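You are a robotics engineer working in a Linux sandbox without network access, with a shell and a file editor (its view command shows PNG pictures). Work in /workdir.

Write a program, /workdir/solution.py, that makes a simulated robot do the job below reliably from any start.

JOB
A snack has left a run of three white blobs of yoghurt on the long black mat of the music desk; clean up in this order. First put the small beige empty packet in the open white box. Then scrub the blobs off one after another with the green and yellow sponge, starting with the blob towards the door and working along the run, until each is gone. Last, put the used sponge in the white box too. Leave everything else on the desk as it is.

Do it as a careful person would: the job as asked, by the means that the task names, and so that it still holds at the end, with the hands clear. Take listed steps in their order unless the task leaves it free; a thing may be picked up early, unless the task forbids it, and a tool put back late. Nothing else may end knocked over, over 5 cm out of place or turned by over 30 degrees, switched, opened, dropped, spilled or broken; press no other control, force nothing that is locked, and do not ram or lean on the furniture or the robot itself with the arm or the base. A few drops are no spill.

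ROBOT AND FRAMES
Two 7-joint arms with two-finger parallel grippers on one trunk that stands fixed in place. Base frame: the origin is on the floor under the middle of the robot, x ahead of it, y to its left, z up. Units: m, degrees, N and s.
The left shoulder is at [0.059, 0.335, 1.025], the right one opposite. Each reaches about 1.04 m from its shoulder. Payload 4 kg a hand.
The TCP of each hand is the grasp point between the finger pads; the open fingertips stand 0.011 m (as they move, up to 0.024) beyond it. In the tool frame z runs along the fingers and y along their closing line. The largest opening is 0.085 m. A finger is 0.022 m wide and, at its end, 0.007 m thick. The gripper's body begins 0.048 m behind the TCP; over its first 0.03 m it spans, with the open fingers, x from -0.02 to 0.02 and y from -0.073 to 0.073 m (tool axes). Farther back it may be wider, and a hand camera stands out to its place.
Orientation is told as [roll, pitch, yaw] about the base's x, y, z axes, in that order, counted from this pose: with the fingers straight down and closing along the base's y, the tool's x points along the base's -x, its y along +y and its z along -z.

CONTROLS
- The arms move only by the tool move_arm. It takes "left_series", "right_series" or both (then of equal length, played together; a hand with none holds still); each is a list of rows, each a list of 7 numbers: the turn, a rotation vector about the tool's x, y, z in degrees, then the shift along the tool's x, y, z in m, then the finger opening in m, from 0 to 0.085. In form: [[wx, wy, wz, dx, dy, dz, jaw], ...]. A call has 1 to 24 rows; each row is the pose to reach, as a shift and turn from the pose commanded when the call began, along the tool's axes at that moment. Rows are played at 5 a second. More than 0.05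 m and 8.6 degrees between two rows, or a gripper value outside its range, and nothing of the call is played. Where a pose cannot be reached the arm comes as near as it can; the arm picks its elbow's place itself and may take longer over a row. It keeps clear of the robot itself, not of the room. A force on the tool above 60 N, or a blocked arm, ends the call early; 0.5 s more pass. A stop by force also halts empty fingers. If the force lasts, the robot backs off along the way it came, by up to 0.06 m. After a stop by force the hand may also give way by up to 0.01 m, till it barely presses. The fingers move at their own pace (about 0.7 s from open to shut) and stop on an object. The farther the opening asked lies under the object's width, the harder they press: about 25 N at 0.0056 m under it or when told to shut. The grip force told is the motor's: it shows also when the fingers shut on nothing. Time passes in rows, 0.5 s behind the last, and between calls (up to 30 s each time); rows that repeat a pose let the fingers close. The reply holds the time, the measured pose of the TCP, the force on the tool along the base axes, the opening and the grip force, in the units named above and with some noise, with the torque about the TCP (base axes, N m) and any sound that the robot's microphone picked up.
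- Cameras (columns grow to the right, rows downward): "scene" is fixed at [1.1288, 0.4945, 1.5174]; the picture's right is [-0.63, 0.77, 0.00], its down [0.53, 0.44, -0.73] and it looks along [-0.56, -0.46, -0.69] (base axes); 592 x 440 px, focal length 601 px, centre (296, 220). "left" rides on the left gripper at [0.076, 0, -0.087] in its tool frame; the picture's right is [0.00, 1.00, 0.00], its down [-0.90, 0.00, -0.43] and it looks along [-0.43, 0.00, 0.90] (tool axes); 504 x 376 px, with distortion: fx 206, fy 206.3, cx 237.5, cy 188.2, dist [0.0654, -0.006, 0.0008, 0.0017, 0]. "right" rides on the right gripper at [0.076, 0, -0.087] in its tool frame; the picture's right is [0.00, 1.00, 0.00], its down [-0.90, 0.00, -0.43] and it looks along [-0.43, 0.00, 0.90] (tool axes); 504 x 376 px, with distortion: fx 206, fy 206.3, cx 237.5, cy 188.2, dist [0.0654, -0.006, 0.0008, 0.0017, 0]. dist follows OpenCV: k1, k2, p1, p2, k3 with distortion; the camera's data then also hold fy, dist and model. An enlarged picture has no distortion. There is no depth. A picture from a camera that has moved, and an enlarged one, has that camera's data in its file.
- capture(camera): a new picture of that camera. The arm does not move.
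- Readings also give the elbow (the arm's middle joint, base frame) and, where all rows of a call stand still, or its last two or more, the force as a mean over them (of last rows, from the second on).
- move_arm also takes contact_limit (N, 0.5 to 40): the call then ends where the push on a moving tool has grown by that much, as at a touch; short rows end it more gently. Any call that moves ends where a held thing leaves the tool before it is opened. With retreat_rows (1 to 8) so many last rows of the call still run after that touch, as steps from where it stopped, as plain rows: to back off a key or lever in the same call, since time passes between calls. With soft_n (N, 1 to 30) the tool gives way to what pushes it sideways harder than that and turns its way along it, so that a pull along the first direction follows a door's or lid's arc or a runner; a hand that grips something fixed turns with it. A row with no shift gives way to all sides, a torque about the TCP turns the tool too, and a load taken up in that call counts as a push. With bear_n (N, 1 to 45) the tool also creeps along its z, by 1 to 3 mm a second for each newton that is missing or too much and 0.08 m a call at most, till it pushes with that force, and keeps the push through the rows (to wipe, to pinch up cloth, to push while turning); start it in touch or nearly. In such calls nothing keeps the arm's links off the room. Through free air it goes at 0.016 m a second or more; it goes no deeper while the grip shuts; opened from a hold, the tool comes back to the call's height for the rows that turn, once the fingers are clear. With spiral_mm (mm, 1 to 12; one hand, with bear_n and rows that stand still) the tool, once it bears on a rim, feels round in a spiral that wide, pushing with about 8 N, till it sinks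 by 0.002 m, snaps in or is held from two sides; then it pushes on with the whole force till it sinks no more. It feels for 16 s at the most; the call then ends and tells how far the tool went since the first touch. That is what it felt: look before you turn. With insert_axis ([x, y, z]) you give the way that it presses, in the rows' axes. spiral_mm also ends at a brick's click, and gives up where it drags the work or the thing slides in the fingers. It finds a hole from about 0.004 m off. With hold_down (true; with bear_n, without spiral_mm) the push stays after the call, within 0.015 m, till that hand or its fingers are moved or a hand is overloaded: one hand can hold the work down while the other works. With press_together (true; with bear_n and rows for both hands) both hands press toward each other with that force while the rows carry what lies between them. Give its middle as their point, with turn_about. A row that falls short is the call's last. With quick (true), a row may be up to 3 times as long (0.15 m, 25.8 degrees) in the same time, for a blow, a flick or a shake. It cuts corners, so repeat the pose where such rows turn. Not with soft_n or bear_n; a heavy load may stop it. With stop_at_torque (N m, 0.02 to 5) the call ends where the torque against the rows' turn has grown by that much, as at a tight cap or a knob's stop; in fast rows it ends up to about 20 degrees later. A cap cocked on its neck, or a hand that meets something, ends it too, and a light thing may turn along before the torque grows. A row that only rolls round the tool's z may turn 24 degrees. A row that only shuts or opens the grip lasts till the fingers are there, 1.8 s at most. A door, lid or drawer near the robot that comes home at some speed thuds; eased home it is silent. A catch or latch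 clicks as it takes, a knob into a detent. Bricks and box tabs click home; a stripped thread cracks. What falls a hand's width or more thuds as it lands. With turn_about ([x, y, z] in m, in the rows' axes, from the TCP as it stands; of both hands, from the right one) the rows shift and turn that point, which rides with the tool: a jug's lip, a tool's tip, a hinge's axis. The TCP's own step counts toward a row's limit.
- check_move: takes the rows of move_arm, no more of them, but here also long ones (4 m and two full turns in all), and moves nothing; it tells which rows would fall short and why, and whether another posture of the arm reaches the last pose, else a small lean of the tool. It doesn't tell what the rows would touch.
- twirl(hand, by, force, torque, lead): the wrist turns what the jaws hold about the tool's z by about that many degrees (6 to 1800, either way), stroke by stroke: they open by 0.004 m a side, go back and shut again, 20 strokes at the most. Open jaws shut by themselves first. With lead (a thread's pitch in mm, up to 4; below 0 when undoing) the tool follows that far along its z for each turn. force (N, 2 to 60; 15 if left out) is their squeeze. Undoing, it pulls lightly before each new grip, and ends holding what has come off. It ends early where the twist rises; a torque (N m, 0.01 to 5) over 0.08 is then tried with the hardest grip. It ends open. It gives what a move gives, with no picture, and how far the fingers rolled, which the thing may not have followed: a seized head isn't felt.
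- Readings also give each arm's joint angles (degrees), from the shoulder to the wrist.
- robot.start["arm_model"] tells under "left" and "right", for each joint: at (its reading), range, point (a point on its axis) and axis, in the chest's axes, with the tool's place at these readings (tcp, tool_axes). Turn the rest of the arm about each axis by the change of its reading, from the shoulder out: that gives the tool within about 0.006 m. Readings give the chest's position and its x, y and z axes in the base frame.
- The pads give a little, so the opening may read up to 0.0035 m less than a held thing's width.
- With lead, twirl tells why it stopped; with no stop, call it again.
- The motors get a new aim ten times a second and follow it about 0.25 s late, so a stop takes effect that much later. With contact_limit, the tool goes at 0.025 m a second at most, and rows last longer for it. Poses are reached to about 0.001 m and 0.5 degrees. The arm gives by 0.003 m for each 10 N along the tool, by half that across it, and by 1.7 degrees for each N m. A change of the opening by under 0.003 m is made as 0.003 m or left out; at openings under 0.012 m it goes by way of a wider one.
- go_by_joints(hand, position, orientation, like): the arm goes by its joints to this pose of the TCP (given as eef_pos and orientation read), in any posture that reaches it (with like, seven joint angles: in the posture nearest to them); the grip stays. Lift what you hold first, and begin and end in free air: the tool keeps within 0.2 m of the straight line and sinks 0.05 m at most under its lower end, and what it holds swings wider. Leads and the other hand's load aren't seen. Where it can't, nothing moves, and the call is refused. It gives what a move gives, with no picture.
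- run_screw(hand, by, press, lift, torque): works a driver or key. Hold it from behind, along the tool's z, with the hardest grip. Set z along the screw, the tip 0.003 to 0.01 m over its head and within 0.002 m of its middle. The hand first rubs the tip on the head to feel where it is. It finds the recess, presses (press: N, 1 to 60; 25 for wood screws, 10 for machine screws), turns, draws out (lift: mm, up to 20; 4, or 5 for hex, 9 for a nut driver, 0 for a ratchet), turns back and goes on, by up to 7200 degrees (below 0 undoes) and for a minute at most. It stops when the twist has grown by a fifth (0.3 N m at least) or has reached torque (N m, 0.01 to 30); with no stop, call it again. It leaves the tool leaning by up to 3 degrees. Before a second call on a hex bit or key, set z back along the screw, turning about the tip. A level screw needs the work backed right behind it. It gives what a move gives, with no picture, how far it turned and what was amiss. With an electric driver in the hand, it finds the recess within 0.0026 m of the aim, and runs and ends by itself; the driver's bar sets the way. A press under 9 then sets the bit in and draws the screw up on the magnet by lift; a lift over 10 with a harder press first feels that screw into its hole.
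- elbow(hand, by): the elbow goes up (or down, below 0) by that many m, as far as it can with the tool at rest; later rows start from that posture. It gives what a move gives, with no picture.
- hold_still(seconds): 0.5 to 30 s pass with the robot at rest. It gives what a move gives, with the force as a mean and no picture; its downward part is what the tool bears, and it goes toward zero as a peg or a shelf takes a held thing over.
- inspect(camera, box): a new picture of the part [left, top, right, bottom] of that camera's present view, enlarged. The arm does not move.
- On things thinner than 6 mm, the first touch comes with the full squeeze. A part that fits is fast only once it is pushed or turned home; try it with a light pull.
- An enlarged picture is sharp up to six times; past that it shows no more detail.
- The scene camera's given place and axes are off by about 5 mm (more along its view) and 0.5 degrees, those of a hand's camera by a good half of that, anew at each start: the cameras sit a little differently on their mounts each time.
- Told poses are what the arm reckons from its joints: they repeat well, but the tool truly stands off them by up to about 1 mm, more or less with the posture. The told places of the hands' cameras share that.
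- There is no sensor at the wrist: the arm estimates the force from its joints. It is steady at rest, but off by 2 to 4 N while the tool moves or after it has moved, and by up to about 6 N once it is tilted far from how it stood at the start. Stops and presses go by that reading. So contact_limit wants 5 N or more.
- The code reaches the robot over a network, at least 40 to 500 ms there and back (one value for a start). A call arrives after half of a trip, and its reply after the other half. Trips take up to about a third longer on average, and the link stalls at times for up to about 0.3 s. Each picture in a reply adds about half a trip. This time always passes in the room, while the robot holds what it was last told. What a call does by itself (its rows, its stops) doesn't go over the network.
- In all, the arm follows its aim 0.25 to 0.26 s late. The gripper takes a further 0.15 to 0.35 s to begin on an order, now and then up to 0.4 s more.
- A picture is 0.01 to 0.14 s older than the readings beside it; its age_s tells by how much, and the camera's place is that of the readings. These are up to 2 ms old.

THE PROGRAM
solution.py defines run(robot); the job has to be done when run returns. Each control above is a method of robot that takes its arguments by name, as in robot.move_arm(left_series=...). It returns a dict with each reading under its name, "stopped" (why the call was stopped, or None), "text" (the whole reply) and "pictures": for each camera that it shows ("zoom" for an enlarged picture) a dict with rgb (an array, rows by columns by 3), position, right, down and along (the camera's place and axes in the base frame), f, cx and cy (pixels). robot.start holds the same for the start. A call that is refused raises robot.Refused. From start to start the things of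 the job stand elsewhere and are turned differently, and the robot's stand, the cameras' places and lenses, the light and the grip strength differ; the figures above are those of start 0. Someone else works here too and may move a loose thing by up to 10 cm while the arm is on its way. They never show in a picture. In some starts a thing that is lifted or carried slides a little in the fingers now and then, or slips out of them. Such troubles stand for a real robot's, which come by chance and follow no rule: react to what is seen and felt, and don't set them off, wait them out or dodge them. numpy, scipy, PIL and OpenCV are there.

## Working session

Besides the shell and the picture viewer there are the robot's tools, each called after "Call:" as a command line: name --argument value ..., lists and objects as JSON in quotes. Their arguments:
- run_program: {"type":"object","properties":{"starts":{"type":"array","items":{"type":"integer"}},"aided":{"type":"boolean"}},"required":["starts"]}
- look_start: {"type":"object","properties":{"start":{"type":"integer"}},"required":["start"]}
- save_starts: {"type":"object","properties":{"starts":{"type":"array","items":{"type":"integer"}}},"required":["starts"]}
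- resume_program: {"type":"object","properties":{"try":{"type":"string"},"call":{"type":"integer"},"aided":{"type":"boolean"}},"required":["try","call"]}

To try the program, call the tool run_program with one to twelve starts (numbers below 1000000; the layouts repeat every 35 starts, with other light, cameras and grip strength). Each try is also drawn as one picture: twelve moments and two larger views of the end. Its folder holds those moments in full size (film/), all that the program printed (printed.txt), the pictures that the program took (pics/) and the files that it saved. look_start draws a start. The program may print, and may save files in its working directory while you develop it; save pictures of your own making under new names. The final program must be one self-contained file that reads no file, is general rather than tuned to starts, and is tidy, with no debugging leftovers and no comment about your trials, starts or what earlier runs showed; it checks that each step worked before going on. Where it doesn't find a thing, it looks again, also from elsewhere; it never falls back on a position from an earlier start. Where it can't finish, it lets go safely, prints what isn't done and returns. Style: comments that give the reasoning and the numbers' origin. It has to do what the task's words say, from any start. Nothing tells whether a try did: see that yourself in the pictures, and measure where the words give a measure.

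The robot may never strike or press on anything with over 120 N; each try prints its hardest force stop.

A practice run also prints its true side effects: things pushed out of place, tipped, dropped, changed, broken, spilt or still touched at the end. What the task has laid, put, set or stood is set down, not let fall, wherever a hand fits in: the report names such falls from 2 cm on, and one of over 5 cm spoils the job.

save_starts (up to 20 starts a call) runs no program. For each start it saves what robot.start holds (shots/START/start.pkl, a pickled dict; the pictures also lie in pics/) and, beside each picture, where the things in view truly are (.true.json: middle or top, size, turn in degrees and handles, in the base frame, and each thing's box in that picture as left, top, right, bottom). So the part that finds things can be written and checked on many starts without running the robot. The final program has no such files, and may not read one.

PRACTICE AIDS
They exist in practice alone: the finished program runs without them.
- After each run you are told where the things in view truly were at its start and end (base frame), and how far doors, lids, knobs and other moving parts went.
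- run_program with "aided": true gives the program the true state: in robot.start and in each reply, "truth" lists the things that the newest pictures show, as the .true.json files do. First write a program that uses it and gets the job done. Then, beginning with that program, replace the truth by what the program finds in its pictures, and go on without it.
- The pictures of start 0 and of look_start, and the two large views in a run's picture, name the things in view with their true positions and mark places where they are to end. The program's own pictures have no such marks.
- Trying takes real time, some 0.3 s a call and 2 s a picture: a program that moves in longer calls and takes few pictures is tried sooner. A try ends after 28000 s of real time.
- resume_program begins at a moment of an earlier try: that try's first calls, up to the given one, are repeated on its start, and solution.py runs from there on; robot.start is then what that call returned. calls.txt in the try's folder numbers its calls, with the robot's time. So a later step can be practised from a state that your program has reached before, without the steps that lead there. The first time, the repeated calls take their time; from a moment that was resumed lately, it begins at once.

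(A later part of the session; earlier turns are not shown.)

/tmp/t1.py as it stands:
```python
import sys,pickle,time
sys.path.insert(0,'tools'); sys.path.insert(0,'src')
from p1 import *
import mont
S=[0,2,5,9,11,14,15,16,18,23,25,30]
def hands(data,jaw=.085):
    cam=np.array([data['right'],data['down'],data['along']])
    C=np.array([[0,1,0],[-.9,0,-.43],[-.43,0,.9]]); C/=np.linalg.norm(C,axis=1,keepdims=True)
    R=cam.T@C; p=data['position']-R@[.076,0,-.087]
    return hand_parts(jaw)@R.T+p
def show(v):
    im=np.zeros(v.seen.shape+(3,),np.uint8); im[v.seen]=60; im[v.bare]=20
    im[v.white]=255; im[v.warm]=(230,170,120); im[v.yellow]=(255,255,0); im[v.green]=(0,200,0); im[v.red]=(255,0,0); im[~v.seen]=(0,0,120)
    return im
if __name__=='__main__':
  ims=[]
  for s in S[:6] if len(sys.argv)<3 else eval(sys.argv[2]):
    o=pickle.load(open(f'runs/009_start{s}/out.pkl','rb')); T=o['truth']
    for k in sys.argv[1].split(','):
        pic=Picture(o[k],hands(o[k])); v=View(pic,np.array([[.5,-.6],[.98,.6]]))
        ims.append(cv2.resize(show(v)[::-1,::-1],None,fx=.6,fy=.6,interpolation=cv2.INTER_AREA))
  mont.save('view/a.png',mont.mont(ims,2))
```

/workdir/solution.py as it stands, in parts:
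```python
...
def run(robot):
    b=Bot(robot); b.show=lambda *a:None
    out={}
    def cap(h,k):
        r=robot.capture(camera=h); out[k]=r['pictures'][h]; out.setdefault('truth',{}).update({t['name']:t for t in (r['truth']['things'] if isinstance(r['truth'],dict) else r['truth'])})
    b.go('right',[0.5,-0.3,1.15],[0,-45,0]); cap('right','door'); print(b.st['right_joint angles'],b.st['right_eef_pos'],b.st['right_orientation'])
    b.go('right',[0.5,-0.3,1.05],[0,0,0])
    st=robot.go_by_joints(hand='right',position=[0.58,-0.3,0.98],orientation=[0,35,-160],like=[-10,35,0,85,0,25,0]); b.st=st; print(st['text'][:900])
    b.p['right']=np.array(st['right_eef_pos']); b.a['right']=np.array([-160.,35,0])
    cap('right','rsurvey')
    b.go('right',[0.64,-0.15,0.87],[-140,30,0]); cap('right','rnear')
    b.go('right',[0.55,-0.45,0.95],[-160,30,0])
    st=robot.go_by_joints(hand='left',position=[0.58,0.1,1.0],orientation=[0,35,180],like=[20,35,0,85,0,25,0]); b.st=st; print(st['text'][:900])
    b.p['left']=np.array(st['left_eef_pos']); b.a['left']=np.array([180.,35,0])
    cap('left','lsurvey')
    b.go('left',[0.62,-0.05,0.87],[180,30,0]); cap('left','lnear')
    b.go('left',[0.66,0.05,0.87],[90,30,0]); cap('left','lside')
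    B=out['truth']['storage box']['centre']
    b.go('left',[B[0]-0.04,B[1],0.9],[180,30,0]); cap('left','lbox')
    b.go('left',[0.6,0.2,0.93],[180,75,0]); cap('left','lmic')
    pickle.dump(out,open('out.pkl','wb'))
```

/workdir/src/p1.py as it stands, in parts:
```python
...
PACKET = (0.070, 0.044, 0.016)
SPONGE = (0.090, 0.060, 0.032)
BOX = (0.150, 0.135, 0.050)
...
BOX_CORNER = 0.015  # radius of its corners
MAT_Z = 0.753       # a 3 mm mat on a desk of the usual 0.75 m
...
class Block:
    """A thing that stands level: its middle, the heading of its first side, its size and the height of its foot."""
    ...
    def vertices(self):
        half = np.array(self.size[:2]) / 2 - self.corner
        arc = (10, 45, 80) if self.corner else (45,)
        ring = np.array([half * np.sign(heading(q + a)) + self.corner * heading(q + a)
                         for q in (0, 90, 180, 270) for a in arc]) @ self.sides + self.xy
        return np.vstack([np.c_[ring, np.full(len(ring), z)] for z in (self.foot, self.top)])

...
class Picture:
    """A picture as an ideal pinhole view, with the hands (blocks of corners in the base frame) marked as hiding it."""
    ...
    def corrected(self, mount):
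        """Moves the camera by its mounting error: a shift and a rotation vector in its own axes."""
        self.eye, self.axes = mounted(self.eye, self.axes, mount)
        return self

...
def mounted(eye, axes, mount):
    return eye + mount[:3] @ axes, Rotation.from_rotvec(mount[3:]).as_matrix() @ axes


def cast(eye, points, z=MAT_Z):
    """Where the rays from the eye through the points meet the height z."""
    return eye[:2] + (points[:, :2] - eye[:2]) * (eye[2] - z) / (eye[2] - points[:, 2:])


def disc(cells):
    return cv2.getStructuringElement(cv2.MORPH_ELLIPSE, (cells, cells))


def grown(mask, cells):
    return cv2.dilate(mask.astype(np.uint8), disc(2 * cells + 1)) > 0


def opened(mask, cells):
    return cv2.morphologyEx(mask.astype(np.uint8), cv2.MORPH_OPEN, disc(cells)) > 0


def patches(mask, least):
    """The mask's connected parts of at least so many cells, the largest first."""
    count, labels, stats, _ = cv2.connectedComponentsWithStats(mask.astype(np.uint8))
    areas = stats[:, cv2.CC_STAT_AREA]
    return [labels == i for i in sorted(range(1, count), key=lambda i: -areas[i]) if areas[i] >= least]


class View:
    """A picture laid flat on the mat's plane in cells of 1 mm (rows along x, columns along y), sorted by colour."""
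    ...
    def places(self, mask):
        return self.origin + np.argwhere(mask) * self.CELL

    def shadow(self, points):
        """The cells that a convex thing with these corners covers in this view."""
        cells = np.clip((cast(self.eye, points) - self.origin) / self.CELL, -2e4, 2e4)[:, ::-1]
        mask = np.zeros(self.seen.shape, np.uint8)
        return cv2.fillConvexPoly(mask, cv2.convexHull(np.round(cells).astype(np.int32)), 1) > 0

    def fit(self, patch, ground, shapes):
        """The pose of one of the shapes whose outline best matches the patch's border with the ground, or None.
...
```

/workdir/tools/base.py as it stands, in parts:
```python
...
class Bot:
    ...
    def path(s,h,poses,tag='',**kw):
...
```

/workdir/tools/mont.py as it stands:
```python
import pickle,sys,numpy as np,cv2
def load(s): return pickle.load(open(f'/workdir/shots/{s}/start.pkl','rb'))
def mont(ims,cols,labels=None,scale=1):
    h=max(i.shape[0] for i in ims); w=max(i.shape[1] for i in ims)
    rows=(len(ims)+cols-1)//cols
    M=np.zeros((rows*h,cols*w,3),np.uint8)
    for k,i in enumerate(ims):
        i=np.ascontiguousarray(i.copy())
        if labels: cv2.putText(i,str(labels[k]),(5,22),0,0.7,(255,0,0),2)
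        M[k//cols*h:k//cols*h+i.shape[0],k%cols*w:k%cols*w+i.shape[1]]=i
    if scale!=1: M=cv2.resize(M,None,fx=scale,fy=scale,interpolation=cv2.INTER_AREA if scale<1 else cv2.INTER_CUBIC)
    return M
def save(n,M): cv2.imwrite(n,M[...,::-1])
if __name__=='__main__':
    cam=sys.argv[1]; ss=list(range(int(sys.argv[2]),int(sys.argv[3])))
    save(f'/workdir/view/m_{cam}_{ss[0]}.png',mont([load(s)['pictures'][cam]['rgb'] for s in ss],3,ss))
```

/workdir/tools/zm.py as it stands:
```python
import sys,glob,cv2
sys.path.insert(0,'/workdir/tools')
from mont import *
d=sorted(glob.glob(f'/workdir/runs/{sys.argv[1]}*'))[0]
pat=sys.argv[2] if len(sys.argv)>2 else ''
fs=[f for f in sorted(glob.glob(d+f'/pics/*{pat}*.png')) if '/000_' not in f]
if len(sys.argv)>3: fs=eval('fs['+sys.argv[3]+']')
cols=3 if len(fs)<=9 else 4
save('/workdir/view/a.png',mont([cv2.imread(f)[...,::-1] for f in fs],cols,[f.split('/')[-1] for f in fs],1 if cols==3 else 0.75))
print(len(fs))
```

View /workdir/view/a.png

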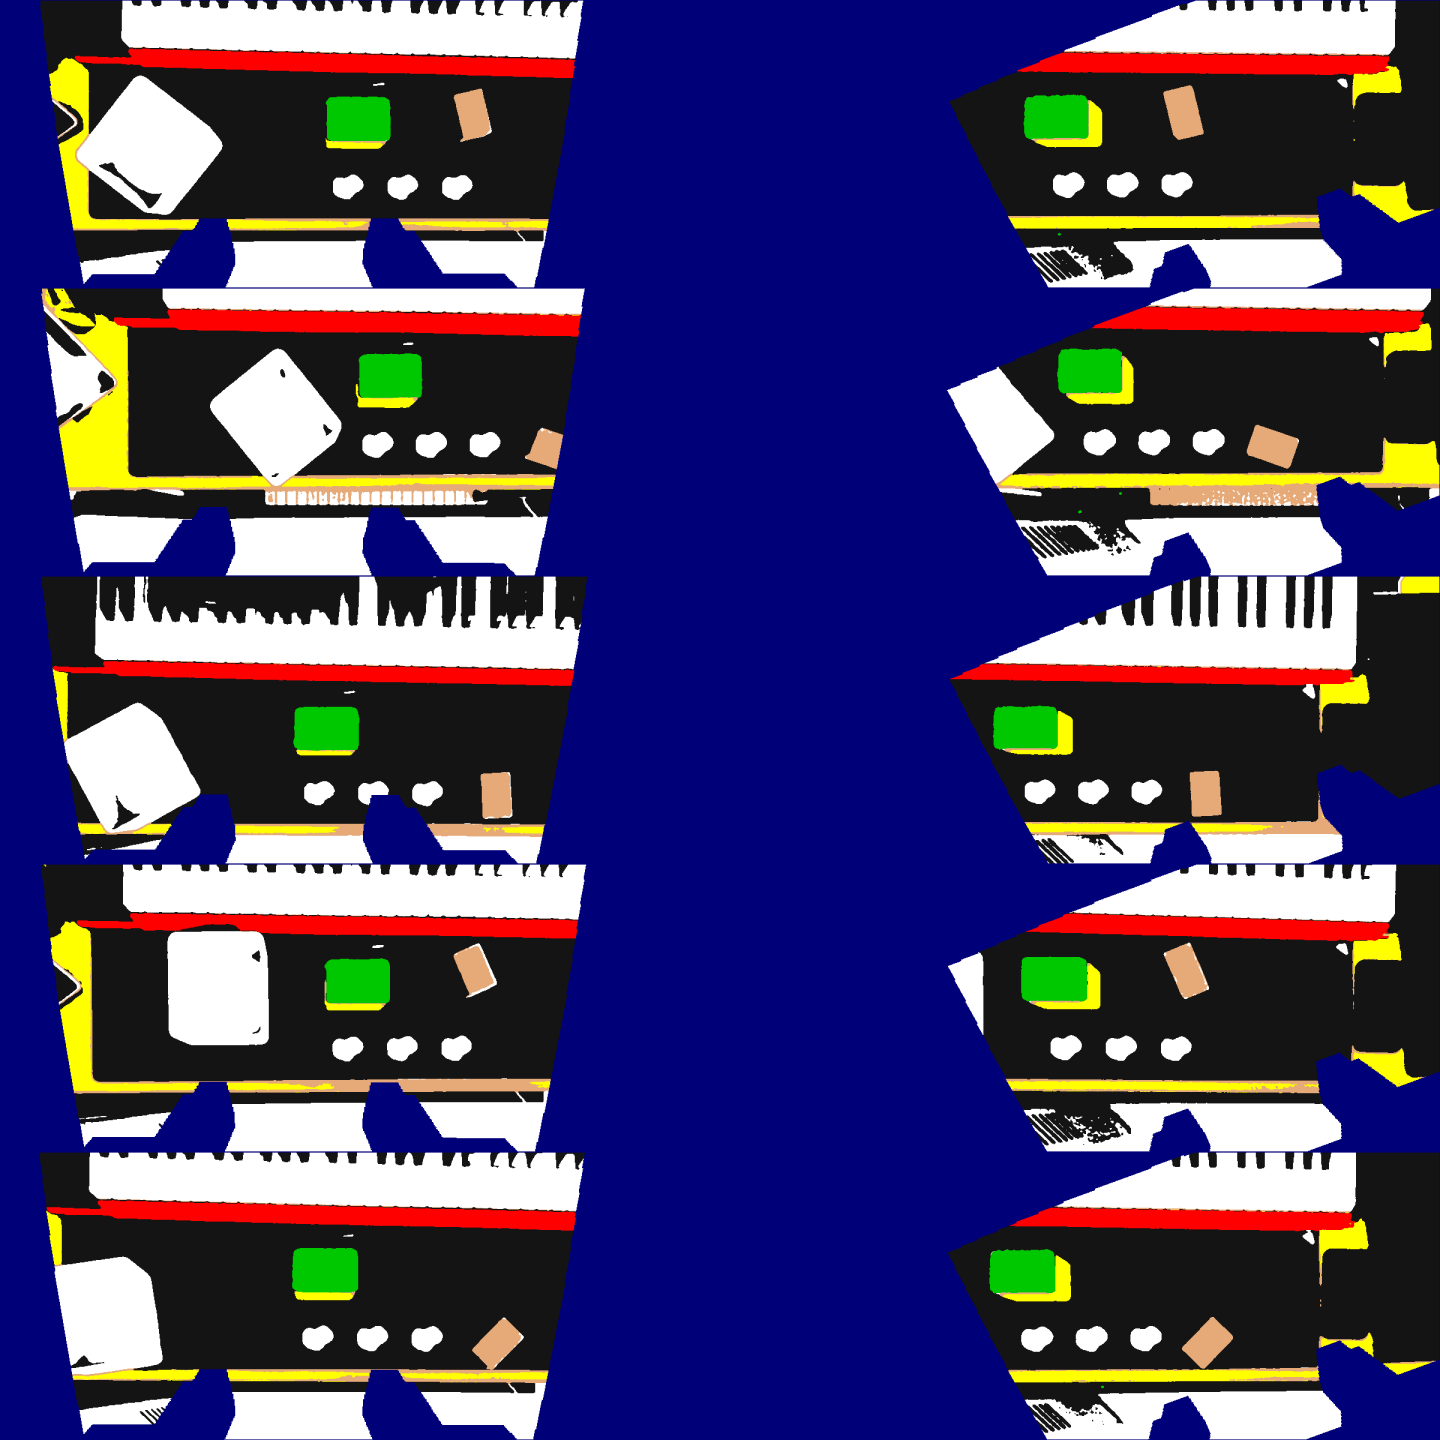

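```bash
cd /workdir && cat > /tmp/t2.py <<'E'
import sys,pickle,time
sys.path.insert(0,'tools'); sys.path.insert(0,'src'); sys.path.insert(0,'/tmp')
from p1 import *
from t1 import hands,show,S
import mont
def blobs_of(v):
    out=[]
    for p in patches(opened(v.white,5),600):
        if p.sum()<2500 and not (grown(p,4)&~(v.bare|grown(p,2))).any(): out.append(v.places(p).mean(0))
    return out
def calib(obs,blobs):
    # obs: (hand,eye,axes,ray(cam),index)
    def res(x):
        r=[]
        for h,eye,axes,ray,i in obs:
            e,a=mounted(eye,axes,x[6*h:6*h+6]/1000)
            r+=list((cast(e,(e+ray@a)[None],MAT_Z+x[12]/1000)[0]-blobs[i])*1000-x[13+2*i:15+2*i])
        return np.r_[np.array(r)/0.6,x[:12]/np.tile([2,2,2,5,5,5],2),x[12]/ZS]
    f=least_squares(res,np.zeros(19)); return f.x,np.std(f.fun[:2*len(obs)])*.6
ZS=float(sys.argv[1]) if len(sys.argv)>1 else 0.01
rows=[]
for s in S:
    o=pickle.load(open(f'runs/009_start{s}/out.pkl','rb')); T=o['truth']
    d=np.array(T['desk mat']['centre'][:2])-[.744,-.006]
    B=np.array([[.621,-.44],[.85,.435]])+d
    true=np.array([[.67,y] for y in(-.16,-.07,.02)])+d
    obs=[]; ks=[k for k in o if k not in('truth','lmic')]
    for k in ks:
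        pic=Picture(o[k],hands(o[k])); v=View(pic,B)
        for b in blobs_of(v):
            i=np.argmin(np.linalg.norm(true-b,axis=1))
            if np.linalg.norm(true[i]-b)<.02: obs.append((int(k[0]!='l'),pic.eye,pic.axes,pic.axes@(np.r_[b,MAT_Z]-pic.eye),i))
    x,sd=calib(obs,true)
    print(s,len(obs),'sd %.2f'%sd,x[:6].round(1),x[6:12].round(1),'z %.1f'%x[12],x[13:].round(1))
    for k in ks:
        if k=='door': continue
        h=int(k[0]!='l')
        for cal in (0,1):
            pic=Picture(o[k],hands(o[k])).corrected(x[6*h:6*h+6]/1000*cal); v=View(pic,B)
            for name,mask,least,shape in [('sponge',grown(v.green,2)&~v.bare|v.yellow,2500,Block(None,0,SPONGE,corner=.005)),('empty packet',opened(v.warm&~v.yellow,5),1500,Block(None,0,PACKET)),('storage box',v.white,8000,Block(None,0,BOX,corner=BOX_CORNER))]:
                ps=patches(mask,least)
                if not ps: continue
                t=time.time(); b=v.fit(ps[0],v.bare,[shape]); t=time.time()-t
                if b is None: continue
                e=(b.xy-T[name]['centre'][:2])*1000; ey=(b.yaw-T[name].get('yaw',90)+90)%180-90
                rows.append((s,k,cal,name,*e,ey,*v.debug[:5],t))
pickle.dump(rows,open('/tmp/rows.pkl','wb'))
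for name in('sponge','empty packet','storage box'):
  for k in ks:
    for cal in(0,1):
        A=np.array([r[4:] for r in rows if r[1:4]==(k,cal,name)])
        if len(A): print(f'{name:13s}{k:8s}',cal,len(A),'mean',A[:,:3].mean(0).round(1),'max',np.abs(A[:,:3]).max(0).round(1),'inl',A[:,3].min().round(2),'pull',A[:,4].min().round(),'cov',A[:,5].min().round(2),'swell',A[:,6].mean().round(1),'sd',A[:,7].mean().round(2),'t',A[:,8].mean().round(2))
E
time python3 /tmp/t2.py
```

```text
0 18 sd 0.27 [ 0.9 -2.3  6.   2.5 -4.1  4.6] [-1.2  2.4  3.1 -4.3  2.6  1.9] z 0.0 [ 0.5 -0.7  0.1 -0.5 -0.2 -0.3]
2 17 sd 0.29 [-1.4 -3.4 -4.4  6.5 -2.2  1. ] [-3.7  1.9  1.  -2.2 -0.4  2.2] z 0.0 [ 0.7 -1.1  0.2 -0.6 -0.1 -0.4]
5 17 sd 0.14 [-0.8  0.1  2.3  3.3  3.9 -2.2] [-2.7 -2.5  2.1  0.5  3.1  1.2] z 0.0 [1.8 0.6 1.9 1.  2.  1.4]
9 12 sd 0.13 [-0.3 -0.3  1.4 -0.6  2.5  2.3] [ 0.5  0.2 -1.3  1.5  3.   0.7] z 0.0 [-1.1  0.2 -1.   0.1 -0.8 -0.2]
11 18 sd 0.20 [ 1.2 -1.   2.2  4.2 -2.9 -3.1] [-0.3 -0.2  2.8  1.1 -3.2  7.2] z 0.0 [ 1.3 -1.6  1.2 -1.2  1.3 -0.7]
14 17 sd 0.18 [-0.8 -1.4 -2.3  0.2  5.9 -1.5] [-1.8  0.7 -1.8 -2.9 -1.4 -0.4] z -0.0 [ 0.1 -0.4  0.1 -0.1  0.2  0.2]
15 19 sd 0.20 [-1.5  0.7  4.9  4.5  1.2  2.8] [-0.6  3.  -0.1 -1.7 -0.9  3.5] z 0.0 [ 0.6 -1.1  0.2 -0.9 -0.1 -0.8]
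16 19 sd 0.27 [ 2.7 -0.   5.9 -2.1  0.1 -5.7] [ 3.1 -0.2  2.8 -6.2 -4.  -1.6] z 0.0 [ 0.3 -0.8  0.2 -1.   0.2 -1.1]
18 18 sd 0.18 [-0.5 -0.3  2.8  3.9 -0.3 -1.9] [ 2.1 -0.6  4.   0.8 -0.6  3.7] z 0.0 [ 1.5 -0.9  1.3 -0.8  1.  -0.7]
23 17 sd 0.22 [-1.9 -0.6 -0.6  1.8  4.9  1.8] [ 1.9  0.1  3.3 -3.5 -0.7  2.4] z 0.0 [ 1.4 -0.3  1.2 -0.3  1.  -0.4]
25 13 sd 0.17 [ 0.8  1.7  2.2  2.6  0.1 -0.1] [-0.8  1.3 -1.7  4.9 -0.7  1.6] z 0.0 [-0.4  0.1 -0.5  0.2 -0.5  0. ]
30 18 sd 0.21 [ 1.3 -0.7  4.6 -0.8 -1.9  2.3] [-1.  -1.7  1.1  3.6 -3.3 -6.2] z 0.0 [ 0.4 -0.9  0.5 -1.   0.8 -1. ]
sponge       rsurvey  0 12 mean [0.9 0.4 0.5] max [5.3 5.2 1. ] inl 0.69 pull 23.0 cov 0.98 swell 1.2 sd 0.73 t 0.08
sponge       rsurvey  1 12 mean [-0.2 -0.4  0.6] max [1.9 1.7 1.2] inl 0.69 pull 22.0 cov 0.98 swell 1.1 sd 0.71 t 0.08
sponge       rnear    0 11 mean [ 3.3  1.4 -7.7] max [13.6  9.1 89.7] inl 0.44 pull 12.0 cov 0.93 swell 1.2 sd 0.67 t 0.08
sponge       rnear    1 11 mean [  4.3   1.1 -17.1] max [14.3 11.2 89.7] inl 0.3 pull 6.0 cov 0.95 swell 0.9 sd 0.72 t 0.09
sponge       lsurvey  0 12 mean [ 1.4 -1.1 -0. ] max [5.3 5.2 1. ] inl 0.74 pull 15.0 cov 0.96 swell 2.2 sd 0.71 t 0.08
sponge       lsurvey  1 12 mean [ 0.5 -0.4 -0.2] max [2.2 1.8 0.6] inl 0.73 pull 13.0 cov 0.96 swell 1.9 sd 0.71 t 0.07
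sponge       lnear    0 12 mean [ 2.4  0.9 -0.1] max [11.8  5.2  0.8] inl 0.61 pull 35.0 cov 0.99 swell 2.0 sd 0.63 t 0.07
sponge       lnear    1 12 mean [ 1.5 -0.1 -0.2] max [16.8  1.4  0.9] inl 0.6 pull 28.0 cov 0.99 swell 1.5 sd 0.63 t 0.07
sponge       lside    0 12 mean [0.9 0.1 0.1] max [5.9 2.8 0.7] inl 0.83 pull 24.0 cov 0.97 swell 1.9 sd 0.53 t 0.07
sponge       lside    1 12 mean [ 0.2 -0.3  0.1] max [2.3 1.9 0.5] inl 0.75 pull 25.0 cov 0.98 swell 1.4 sd 0.53 t 0.07
sponge       lbox     0 9 mean [-0.4 -3.4 18.7] max [ 8.1 30.  89.8] inl 0.29 pull 3.0 cov 0.59 swell -3.6 sd 0.74 t 0.09
sponge       lbox     1 9 mean [ -0.8  -1.2 -19.9] max [ 8.1 22.4 89.9] inl 0.3 pull 2.0 cov 0.6 swell -3.8 sd 0.82 t 0.08
empty packet rsurvey  0 12 mean [ 1.1 -0.4  0.1] max [4.4 4.9 0.8] inl 0.97 pull 16.0 cov 0.95 swell 0.2 sd 0.42 t 0.04
empty packet rsurvey  1 12 mean [ 0.4 -0.2  0.1] max [1.7 1.7 0.8] inl 0.94 pull 18.0 cov 0.96 swell 0.1 sd 0.45 t 0.04
empty packet rnear    0 9 mean [ 1.4 -1.4  0.1] max [5.  6.6 1.1] inl 0.77 pull 9.0 cov 0.89 swell -1.0 sd 0.5 t 0.04
empty packet rnear    1 9 mean [ 0.8 -0.6  0.2] max [3.7 2.9 0.6] inl 0.79 pull 11.0 cov 0.87 swell -1.1 sd 0.47 t 0.04
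empty packet lsurvey  0 12 mean [  1.5  -3.3 -11.5] max [ 6.3 24.8 89.9] inl 0.41 pull 6.0 cov 0.4 swell -0.3 sd 0.7 t 0.05
empty packet lsurvey  1 12 mean [  0.8  -1.2 -11.4] max [ 3.7 27.6 89.8] inl 0.42 pull 6.0 cov 0.4 swell -0.6 sd 0.69 t 0.04
empty packet lnear    0 12 mean [ 0.4 -2.5  5.4] max [ 6.5 18.4 89.8] inl 0.44 pull 7.0 cov 0.42 swell -0.5 sd 0.66 t 0.04
empty packet lnear    1 12 mean [ 0.8 -3.4 -2. ] max [ 7.  12.7  8.4] inl 0.46 pull 8.0 cov 0.73 swell -2.6 sd 0.63 t 0.04
empty packet lside    0 5 mean [ 5.  -7.5  0.4] max [13.3 17.8  2.1] inl 0.7 pull 8.0 cov 0.86 swell -0.3 sd 0.55 t 0.05
empty packet lside    1 5 mean [ 2.3 -5.9  0.1] max [ 8.4 14.9  1.5] inl 0.71 pull 6.0 cov 0.84 swell -0.7 sd 0.5 t 0.04
storage box  rsurvey  0 1 mean [0.1 3.8 1.5] max [0.1 3.8 1.5] inl 0.9 pull 17.0 cov 1.0 swell -0.1 sd 0.68 t 0.08
storage box  rsurvey  1 1 mean [-3.4  6.1  1.8] max [3.4 6.1 1.8] inl 0.9 pull 15.0 cov 1.0 swell -0.1 sd 0.65 t 0.08
storage box  lsurvey  0 12 mean [3.2 1.7 7.5] max [13.   7.6 89.2] inl 0.46 pull 31.0 cov 0.83 swell -1.9 sd 0.66 t 0.08
storage box  lsurvey  1 12 mean [2.5 0.8 7.5] max [13.1  8.2 89.3] inl 0.58 pull 34.0 cov 0.82 swell -1.8 sd 0.66 t 0.07
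storage box  lnear    0 3 mean [ -2.4   1.5 -29.8] max [ 9.3 10.1 89.7] inl 0.95 pull 13.0 cov 0.99 swell 1.3 sd 0.42 t 0.09
storage box  lnear    1 3 mean [ -1.8   2.4 -29.8] max [ 8.9  6.4 89.6] inl 0.94 pull 15.0 cov 1.0 swell 0.8 sd 0.42 t 0.08
storage box  lbox     0 12 mean [ 1.7 -0.1  7.5] max [13.7  3.6 89.4] inl 0.48 pull 73.0 cov 0.86 swell -0.0 sd 0.5 t 0.08
storage box  lbox     1 12 mean [1.7 0.1 7.5] max [14.5  2.  89.6] inl 0.47 pull 66.0 cov 0.84 swell -0.9 sd 0.51 t 0.07
real	0m24.980s
user	0m24.946s
sys	0m0.764s
```

```bash
cd /workdir && cat > /tmp/t3.py <<'E'
import sys,pickle,time
sys.path.insert(0,'tools'); sys.path.insert(0,'src'); sys.path.insert(0,'/tmp')
from p1 import *
from t1 import hands,show,S
import mont
rows=pickle.load(open('/tmp/rows.pkl','rb'))
bad=[r for r in rows if r[2]==1 and (np.hypot(r[4],r[5])>4 or abs(r[6])>3)]
bad=[r for r in bad if not(r[3]=='sponge' and r[1]=='lbox')][::2][:14]+[r for r in rows if r[2]==1 and r[0]==0 and r[3]=='sponge'][:4]
ims=[];lab=[]
for r in bad:
    s,k,cal,name=r[:4]
    o=pickle.load(open(f'runs/009_start{s}/out.pkl','rb')); T=o['truth']
    d=np.array(T['desk mat']['centre'][:2])-[.744,-.006]
    B=np.array([[.621,-.44],[.85,.435]])+d
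    v=View(Picture(o[k],hands(o[k])),B)
    mask,least,shape={'sponge':(grown(v.green,2)&~v.bare|v.yellow,2500,Block(None,0,SPONGE,corner=.005)),'empty packet':(opened(v.warm&~v.yellow,5),1500,Block(None,0,PACKET)),'storage box':(v.white,8000,Block(None,0,BOX,corner=BOX_CORNER))}[name]
    b=v.fit(patches(mask,least)[0],v.bare,[shape])
    im=show(v); sh=v.shadow(b.vertices()); im[sh&~(cv2.erode(sh.astype(np.uint8),disc(3))>0)]=(255,0,255)
    c=((np.array(T[name]['centre'][:2])-B[0])*1000).astype(int)
    im=np.pad(im,((130,130),(130,130),(0,0)))[c[0]:c[0]+260,c[1]:c[1]+260][::-1,::-1]
    ims.append(im); lab.append(f'{s} {k} {r[7]:.2f} {r[9]:.2f}')
mont.save('view/a.png',mont.mont(ims,6,lab))
E
python3 /tmp/t3.py
```

```text
(no output)
```

View /workdir/view/a.png

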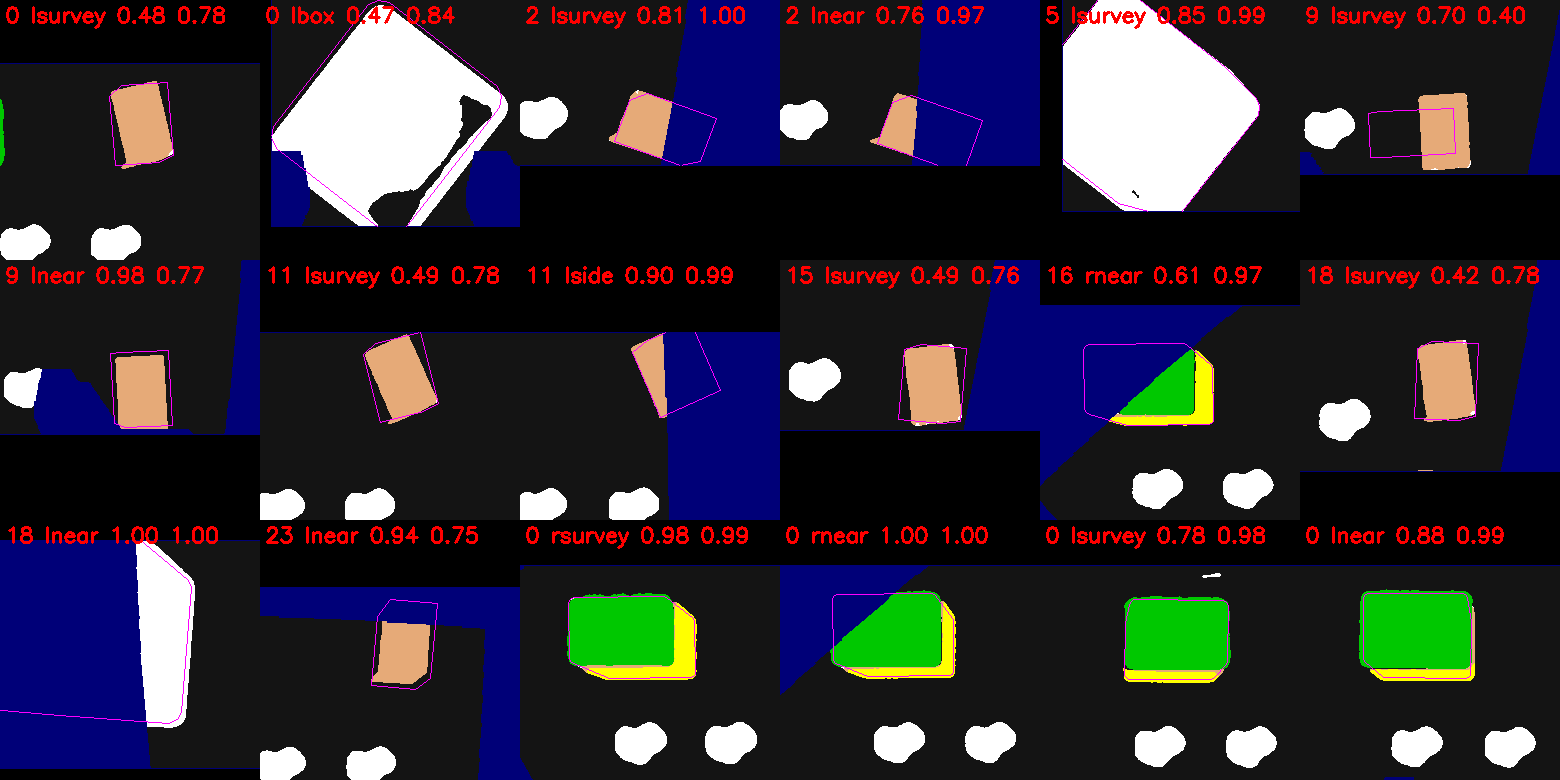

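```bash
cd /workdir && cat > /tmp/t4.py <<'E'
import sys,pickle,time
sys.path.insert(0,'tools'); sys.path.insert(0,'src'); sys.path.insert(0,'/tmp')
from p1 import *
from t1 import hands,show,S
import mont
ims=[];lab=[]
for s,k in [(0,'lsurvey'),(9,'lnear'),(11,'lsurvey'),(15,'lsurvey'),(18,'lnear'),(2,'lnear'),(25,'lsurvey'),(30,'lsurvey')]:
    o=pickle.load(open(f'runs/009_start{s}/out.pkl','rb')); T=o['truth']
    p=Picture(o[k],hands(o[k])); c=np.array(T['empty packet']['centre'][:2])
    plane=np.column_stack([(0,.001,0),(.001,0,0),np.r_[c-.09,MAT_Z]-p.eye])
    rgb=cv2.warpPerspective(p.rgb,p.lens@p.axes@plane,(180,180),flags=cv2.INTER_LINEAR|cv2.WARP_INVERSE_MAP)
    f=cv2.GaussianBlur(rgb.astype(np.float32),(0,0),.8)+1; m=np.median(f[f.sum(2)>20],0); r,g,b=np.moveaxis(f/m,2,0)
    w=np.log((r+g)/2/b); l=(r+g+b)/3
    ims+= [rgb[::-1,::-1],np.dstack([np.clip(w*500,0,255)]*3).astype(np.uint8)[::-1,::-1],np.dstack([np.clip(l*100,0,255)]*3).astype(np.uint8)[::-1,::-1]]
    print(s,k,l[90,80:135:3].round(1),w[90,80:135:3].round(2))
mont.save('view/a.png',mont.mont(ims,6,scale=1.3))
E
python3 /tmp/t4.py
```

```text
0 lsurvey [3.6 3.5 3.6 3.8 3.8 3.8 3.1 1.6 1.4 1.3 1.3 0.7 0.5 0.6 0.7 0.8 0.9 0.9
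 0.9] [ 0.27  0.28  0.27  0.27  0.27  0.26  0.27  0.36  0.36  0.35  0.31  0.22
  0.04 -0.    0.    0.01  0.   -0.01 -0.02]
9 lnear [3.7 3.7 4.1 4.2 4.2 4.2 4.2 3.3 1.5 1.3 1.1 0.4 0.5 0.7 0.7 0.8 0.8 0.9
 1. ] [ 0.27  0.27  0.27  0.27  0.27  0.28  0.28  0.29  0.35  0.33  0.32  0.15
 -0.02  0.01  0.01  0.02  0.    0.01  0.  ]
11 lsurvey [3.2 3.6 4.  4.  4.  3.9 2.9 1.6 1.4 1.3 1.2 1.  0.5 0.6 0.7 0.8 0.9 0.9
 0.9] [ 0.29  0.27  0.27  0.27  0.27  0.27  0.29  0.37  0.36  0.36  0.32  0.27
  0.13  0.02 -0.   -0.02 -0.01 -0.   -0.01]
15 lsurvey [4.  4.  3.9 2.7 1.5 1.4 1.3 1.2 0.9 0.5 0.6 0.7 0.8 0.8 0.9 0.9 1.  1.
 1. ] [ 0.23  0.23  0.23  0.27  0.33  0.31  0.31  0.3   0.28  0.21  0.03  0.
  0.02  0.01 -0.01 -0.01 -0.01  0.   -0.02]
18 lnear [4.  4.3 4.4 4.3 4.3 3.6 1.7 1.6 1.4 1.3 0.6 0.5 0.6 0.7 0.7 0.8 0.9 0.9
 1. ] [ 0.25  0.25  0.25  0.25  0.25  0.25  0.35  0.32  0.33  0.31  0.28  0.05
  0.03 -0.   -0.01  0.    0.01 -0.   -0.  ]
2 lnear [3.5 3.6 3.4 3.2 3.1 3.8 3.6 3.6 3.8 4.2 4.2 3.9 1.9 1.5 1.4 1.2 1.  0.4
 0.4] [0.28 0.26 0.27 0.27 0.28 0.24 0.27 0.26 0.26 0.25 0.25 0.24 0.32 0.3
 0.29 0.29 0.27 0.16 0.04]
25 lsurvey [3.4 3.8 3.9 4.1 4.2 4.1 4.2 4.2 4.  3.2 2.2 1.8 1.7 1.7 1.3 0.9 0.8 0.9
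 0.9] [ 0.28  0.25  0.26  0.26  0.26  0.25  0.26  0.26  0.25  0.28  0.32  0.33
  0.3   0.25  0.24  0.16  0.07  0.02 -0.01]
30 lsurvey [3.5 3.3 3.7 3.7 4.2 4.2 4.2 4.2 4.1 3.1 1.6 1.1 1.  0.6 0.4 0.5 0.6 0.7
 0.7] [0.28 0.29 0.27 0.28 0.26 0.26 0.27 0.27 0.26 0.27 0.32 0.31 0.28 0.23
 0.15 0.06 0.03 0.01 0.03]
```

View /workdir/view/a.png

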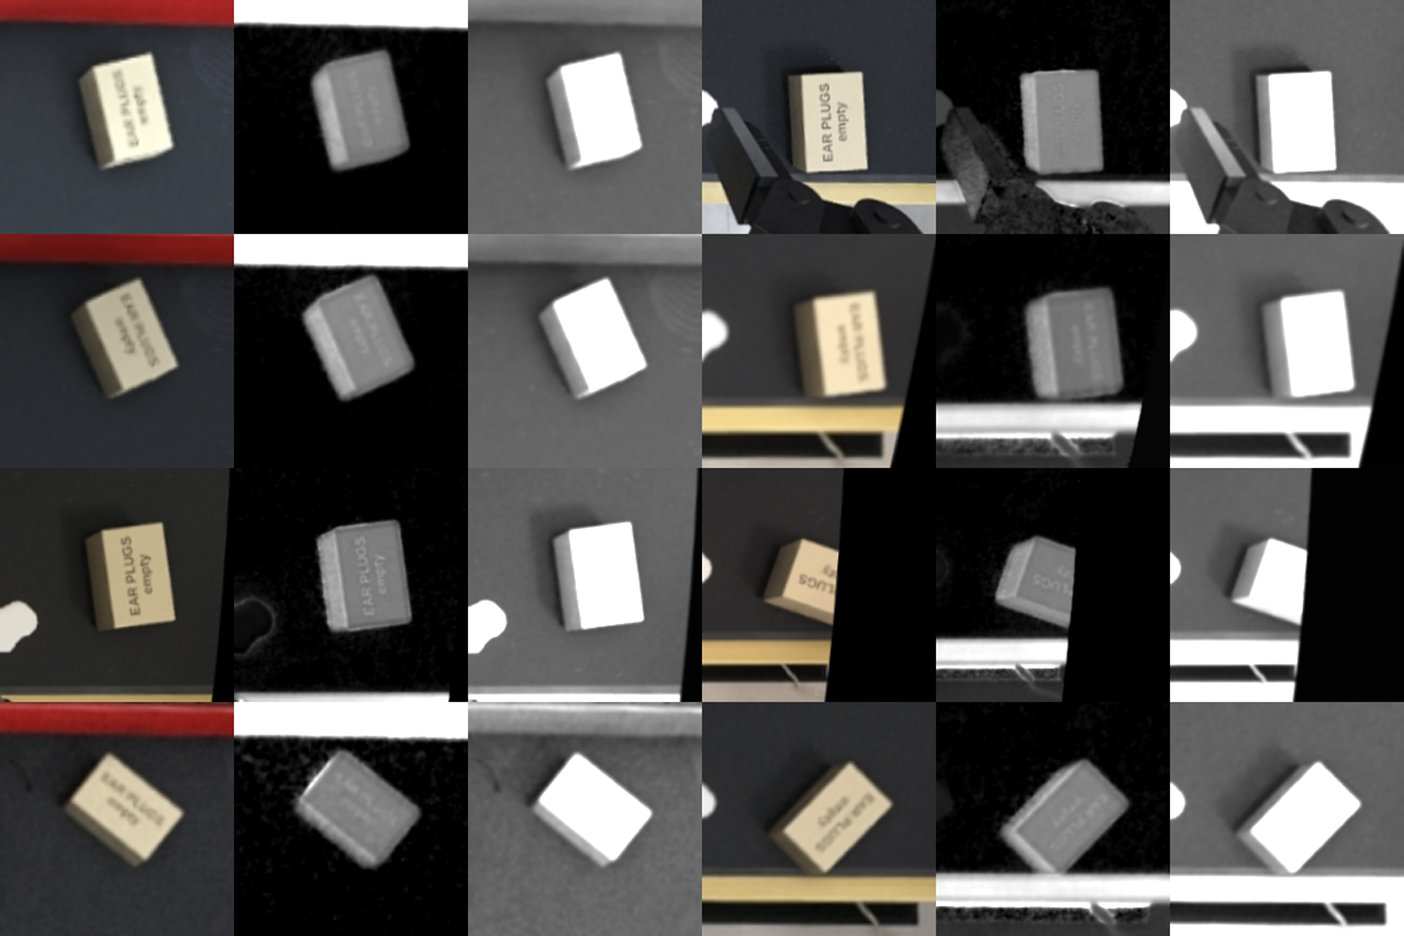

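```bash
cd /workdir && python3 /tmp/t2.py 30 | head -12 | cut -c1-150; python3 - <<'E'
import pickle,numpy as np
A=[]
for s in range(40):
    d=pickle.load(open(f'shots/{s}/start.pkl','rb'))
    A.append([*d['left_eef_pos'],*d['left_orientation'],*d['right_eef_pos'],*d['right_orientation'],*d['chest position']])
A=np.array(A); np.set_printoptions(suppress=True,linewidth=200); print(A.min(0)); print(A.max(0))
print(d['arm_model']['left'])
E
grep -n "" runs/009_start5/calls.txt | head -12 | cut -c1-200; cat runs/009_start5/printed.txt | cut -c1-900 | head -30
```

```text
0 18 sd 0.16 [ 0.7 -1.7  2.8 -1.4 -5.5  0.4] [-1.   1.6  0.4  0.4  6.6 -5.4] z 4.3 [-0.5 -0.6 -0.4 -0.6 -0.1 -0.7]
2 17 sd 0.27 [-1.4 -3.4 -5.   6.1 -2.4  0.2] [-3.7  1.7  0.4 -1.2  0.3  0.9] z 0.8 [ 0.4 -1.1 -0.  -0.6 -0.2 -0.5]
5 17 sd 0.13 [-0.9  0.2  1.6  2.5  3.5 -3.3] [-2.7 -2.8  1.4  1.7  4.  -0.3] z 1.0 [1.5 0.6 1.8 0.9 2.  1.2]
9 12 sd 0.13 [-0.4 -0.4  1.2 -0.8  2.3  2.4] [ 0.4  0.2 -1.4  1.3  3.2  0.6] z 0.4 [-1.1  0.3 -0.9  0.1 -0.7 -0.3]
11 18 sd 0.20 [ 1.2 -0.7  0.6  2.2 -3.6 -5.3] [-0.2 -0.6  1.4  3.6 -1.2  3.5] z 2.2 [ 0.7 -1.5  1.  -1.2  1.3 -0.9]
14 17 sd 0.18 [-0.8 -1.4 -2.2  0.4  5.9 -1.2] [-1.8  0.8 -1.7 -3.1 -1.6 -0.2] z -0.2 [ 0.2 -0.4  0.1 -0.1  0.2  0.3]
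15 19 sd 0.13 [-1.5  0.8  2.3  3.1  0.6  1.2] [-0.5  2.4 -2.   1.6  1.9 -1.2] z 2.9 [-0.  -1.1 -0.1 -1.1 -0.1 -1. ]
16 19 sd 0.30 [ 2.7 -0.1  3.9 -2.6 -0.6 -6.3] [ 3.1 -0.6  1.3 -3.7 -2.1 -5.1] z 2.3 [-0.  -0.9  0.1 -1.1  0.3 -1.3]
18 18 sd 0.14 [-0.6  0.   0.9  1.5 -1.2 -4.5] [ 2.1 -1.   2.4  3.6  1.7 -0.6] z 2.6 [ 0.9 -0.8  1.  -0.9  1.1 -0.9]
23 17 sd 0.19 [-1.9 -0.5 -2.   1.1  4.6  0.5] [ 1.9 -0.3  2.2 -1.5  0.7 -0.3] z 1.6 [ 0.8 -0.4  0.8 -0.4  0.8 -0.5]
25 13 sd 0.18 [ 0.7  1.7  1.7  2.5 -0.2 -0.1] [-0.9  1.3 -2.1  4.5 -0.4  1.4] z 0.7 [-0.4  0.2 -0.5  0.2 -0.5 -0. ]
30 18 sd 0.22 [ 1.3 -0.7  4.2 -1.3 -2.1  1.9] [-1.  -1.8  0.7  4.2 -2.8 -7.1] z 0.6 [ 0.3 -0.9  0.5 -1.   0.8 -1.1]
[ 0.3971  0.1114  1.0152 -0.2    -0.2    -0.2     0.2763 -0.5998  1.0146 -0.1    -0.1    -0.3    -0.0002 -0.0002  1.0246]
[ 0.5288  0.2779  1.1238  0.1     0.1     0.2     0.5241 -0.1371  1.1217  0.1     0.1     0.1     0.0002  0.0003  1.0251]
{'at': [-3.66, 14.19, -34.71, 81.93, 7.93, 86.44, 149.23], 'range': [[-175.0, 175.0], [-126.0, 126.0], [-175.0, 175.0], [2.0, 145.0], [-175.0, 175.0], [-117.0, 117.0], [-175.0, 175.0]], 'point': [[0.06, 0.33, -0.1284], [0.0597, 0.3354, 0.0], [0.1107, 0.345, 0.204], [0.159, 0.3429, 0.4088], [0.3346, 0.2311, 0.3965], [0.4254, 0.1769, 0.3897], [0.425, 0.1766, 0.2223]], 'axis': [[0.0, 0.0, -1.0], [-0.0638, 0.998, 0.0], [0.2447, 0.0156, 0.9695], [0.4984, 0.8556, -0.1396], [0.8578, -0.51, -0.0635], [0.511, 0.8596, -0.0018], [-0.0022, -0.0009, -1.0]], 'slides': [False, False, False, False, False, False, False], 'tcp': [0.4247, 0.1765, 0.0802], 'tool_axes': [[-1.0, -0.0008, 0.0022], [-0.0008, 1.0, -0.0009], [-0.0022, -0.0009, -1.0]]}
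1:1 2.4 s move_arm
2:2 2.6 s capture
3:3 5.5 s move_arm
4:4 15.7 s go_by_joints
5:5 15.9 s capture
6:6 18.4 s move_arm
7:7 18.6 s capture
8:8 21.9 s move_arm
9:9 32.1 s go_by_joints
10:10 32.2 s capture
11:11 35.0 s move_arm
12:12 35.1 s capture
[-30.1, -12.6, -28.8, 113.1, -9.7, 33.3, -174.9] [0.5003, -0.2997, 1.1496] [-0.1, -44.8, -0.2]
time_s: 15.7
left_eef_pos: [0.4308, 0.1632, 1.1081]
left_orientation: [0.0, -0.1, 0.0]
left_wrist_force: [-1.4, -0.7, -0.8]
left_wrist_torque: [0.06, -0.18, 0.21]
left_width: 0.0853
left_grip_force: 0.0
left_joint angles: [-0.1, 15.4, -33.0, 79.7, 8.4, 87.2, 147.6]
left_elbow: [0.1679, 0.3369, 1.431]
right_eef_pos: [0.5797, -0.2996, 0.9796]
right_orientation: [-0.4, 35.0, -160.4]
right_wrist_force: [1.2, -1.1, 1.8]
right_wrist_torque: [0.1, 0.16, 0.14]
right_width: 0.0853
right_grip_force: 0.1
right_joint angles: [-31.6, 18.5, -33.4, 112.9, -8.6, 18.9, 29.6]
right_elbow: [0.1679, -0.404, 1.4248]
chest position: [-0.0, -0.0001, 1.0248]
chest axes: [[1.0, 0.0, 0.0], [0.0, 1.0, 0.0], [0.0, 0.0, 1.0]]
time_s: 32.1
left_eef_pos: [0.58, 0.1004, 0.9995]
left_orientation: [-0.1, 35.2, 179.7]
left_wrist_force: [0.2, -0.3, 0.0]
left_wrist_torque: [0.01, 0.09, 0.08]
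left_width: 0.0853
left_grip_force: 0.1
left_joint angles: [58.4, 21.9, 33.6, 102.7, 10.3, 28.0, -37.6]
left_elbow: [0.1499, 0.1971, 1.4142]
right_eef_pos: [0.5507, -0.4498, 0.95]
```

```bash
cd /workdir && ls runs/008_start1/pics | grep png | tr '\n' ' '; python3 tools/zm.py 008_start1 "" "::2"; sed -n '/^def run/,$p' runs/008_start1/solution.py
```

```text
000_left.png 000_right.png 000_scene.png 005_left.png 006_left.png 007_zoom.png 015_left.png 018_left.png 022_left.png 026_left.png 033_right.png 034_right.png 035_zoom.png 050_right.png 055_right.png 6
def run(robot):
    b=Bot(robot); S=np.array(b.truth('sponge')['centre'])
    if S[0]<0.8: return boxtest(b,robot)
    dn=[(0,0,0.025),(0,0,0.012)]
    k=np.arange(1,23)
    circ=dn+[(0.014*np.cos(i*np.pi/3),0.014*np.sin(i*np.pi/3),0) for i in k]
    spiral=dn+[((0.006+0.0006*i)*np.cos(i*np.pi/3),(0.006+0.0006*i)*np.sin(i*np.pi/3),max(0,0.010-0.001*i)) for i in k]
    strokes=dn+[(0.025*np.sin(i*np.pi/2),0.012*np.sin(i*np.pi/10),max(0,0.008-0.002*i)) for i in k]
    side=dn+[(0.008*np.sin(i*np.pi/10),0.02*np.sin(i*np.pi/2),max(0,0.008-0.002*i)) for i in k]
    light=dn+[(0.014*np.cos(i*np.pi/3),0.014*np.sin(i*np.pi/3),0.007) for i in k]
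    ell=dn+[(0.022*np.cos(i*np.pi/3),0.012*np.sin(i*np.pi/3),max(0,0.008-0.002*i)) for i in k]
    if S[1]>0: scrubtest(b,robot,S,[90,30,-11],[circ,spiral,strokes])
    else: scrubtest(b,robot,S,[110,35,0],[side,light,ell])
```

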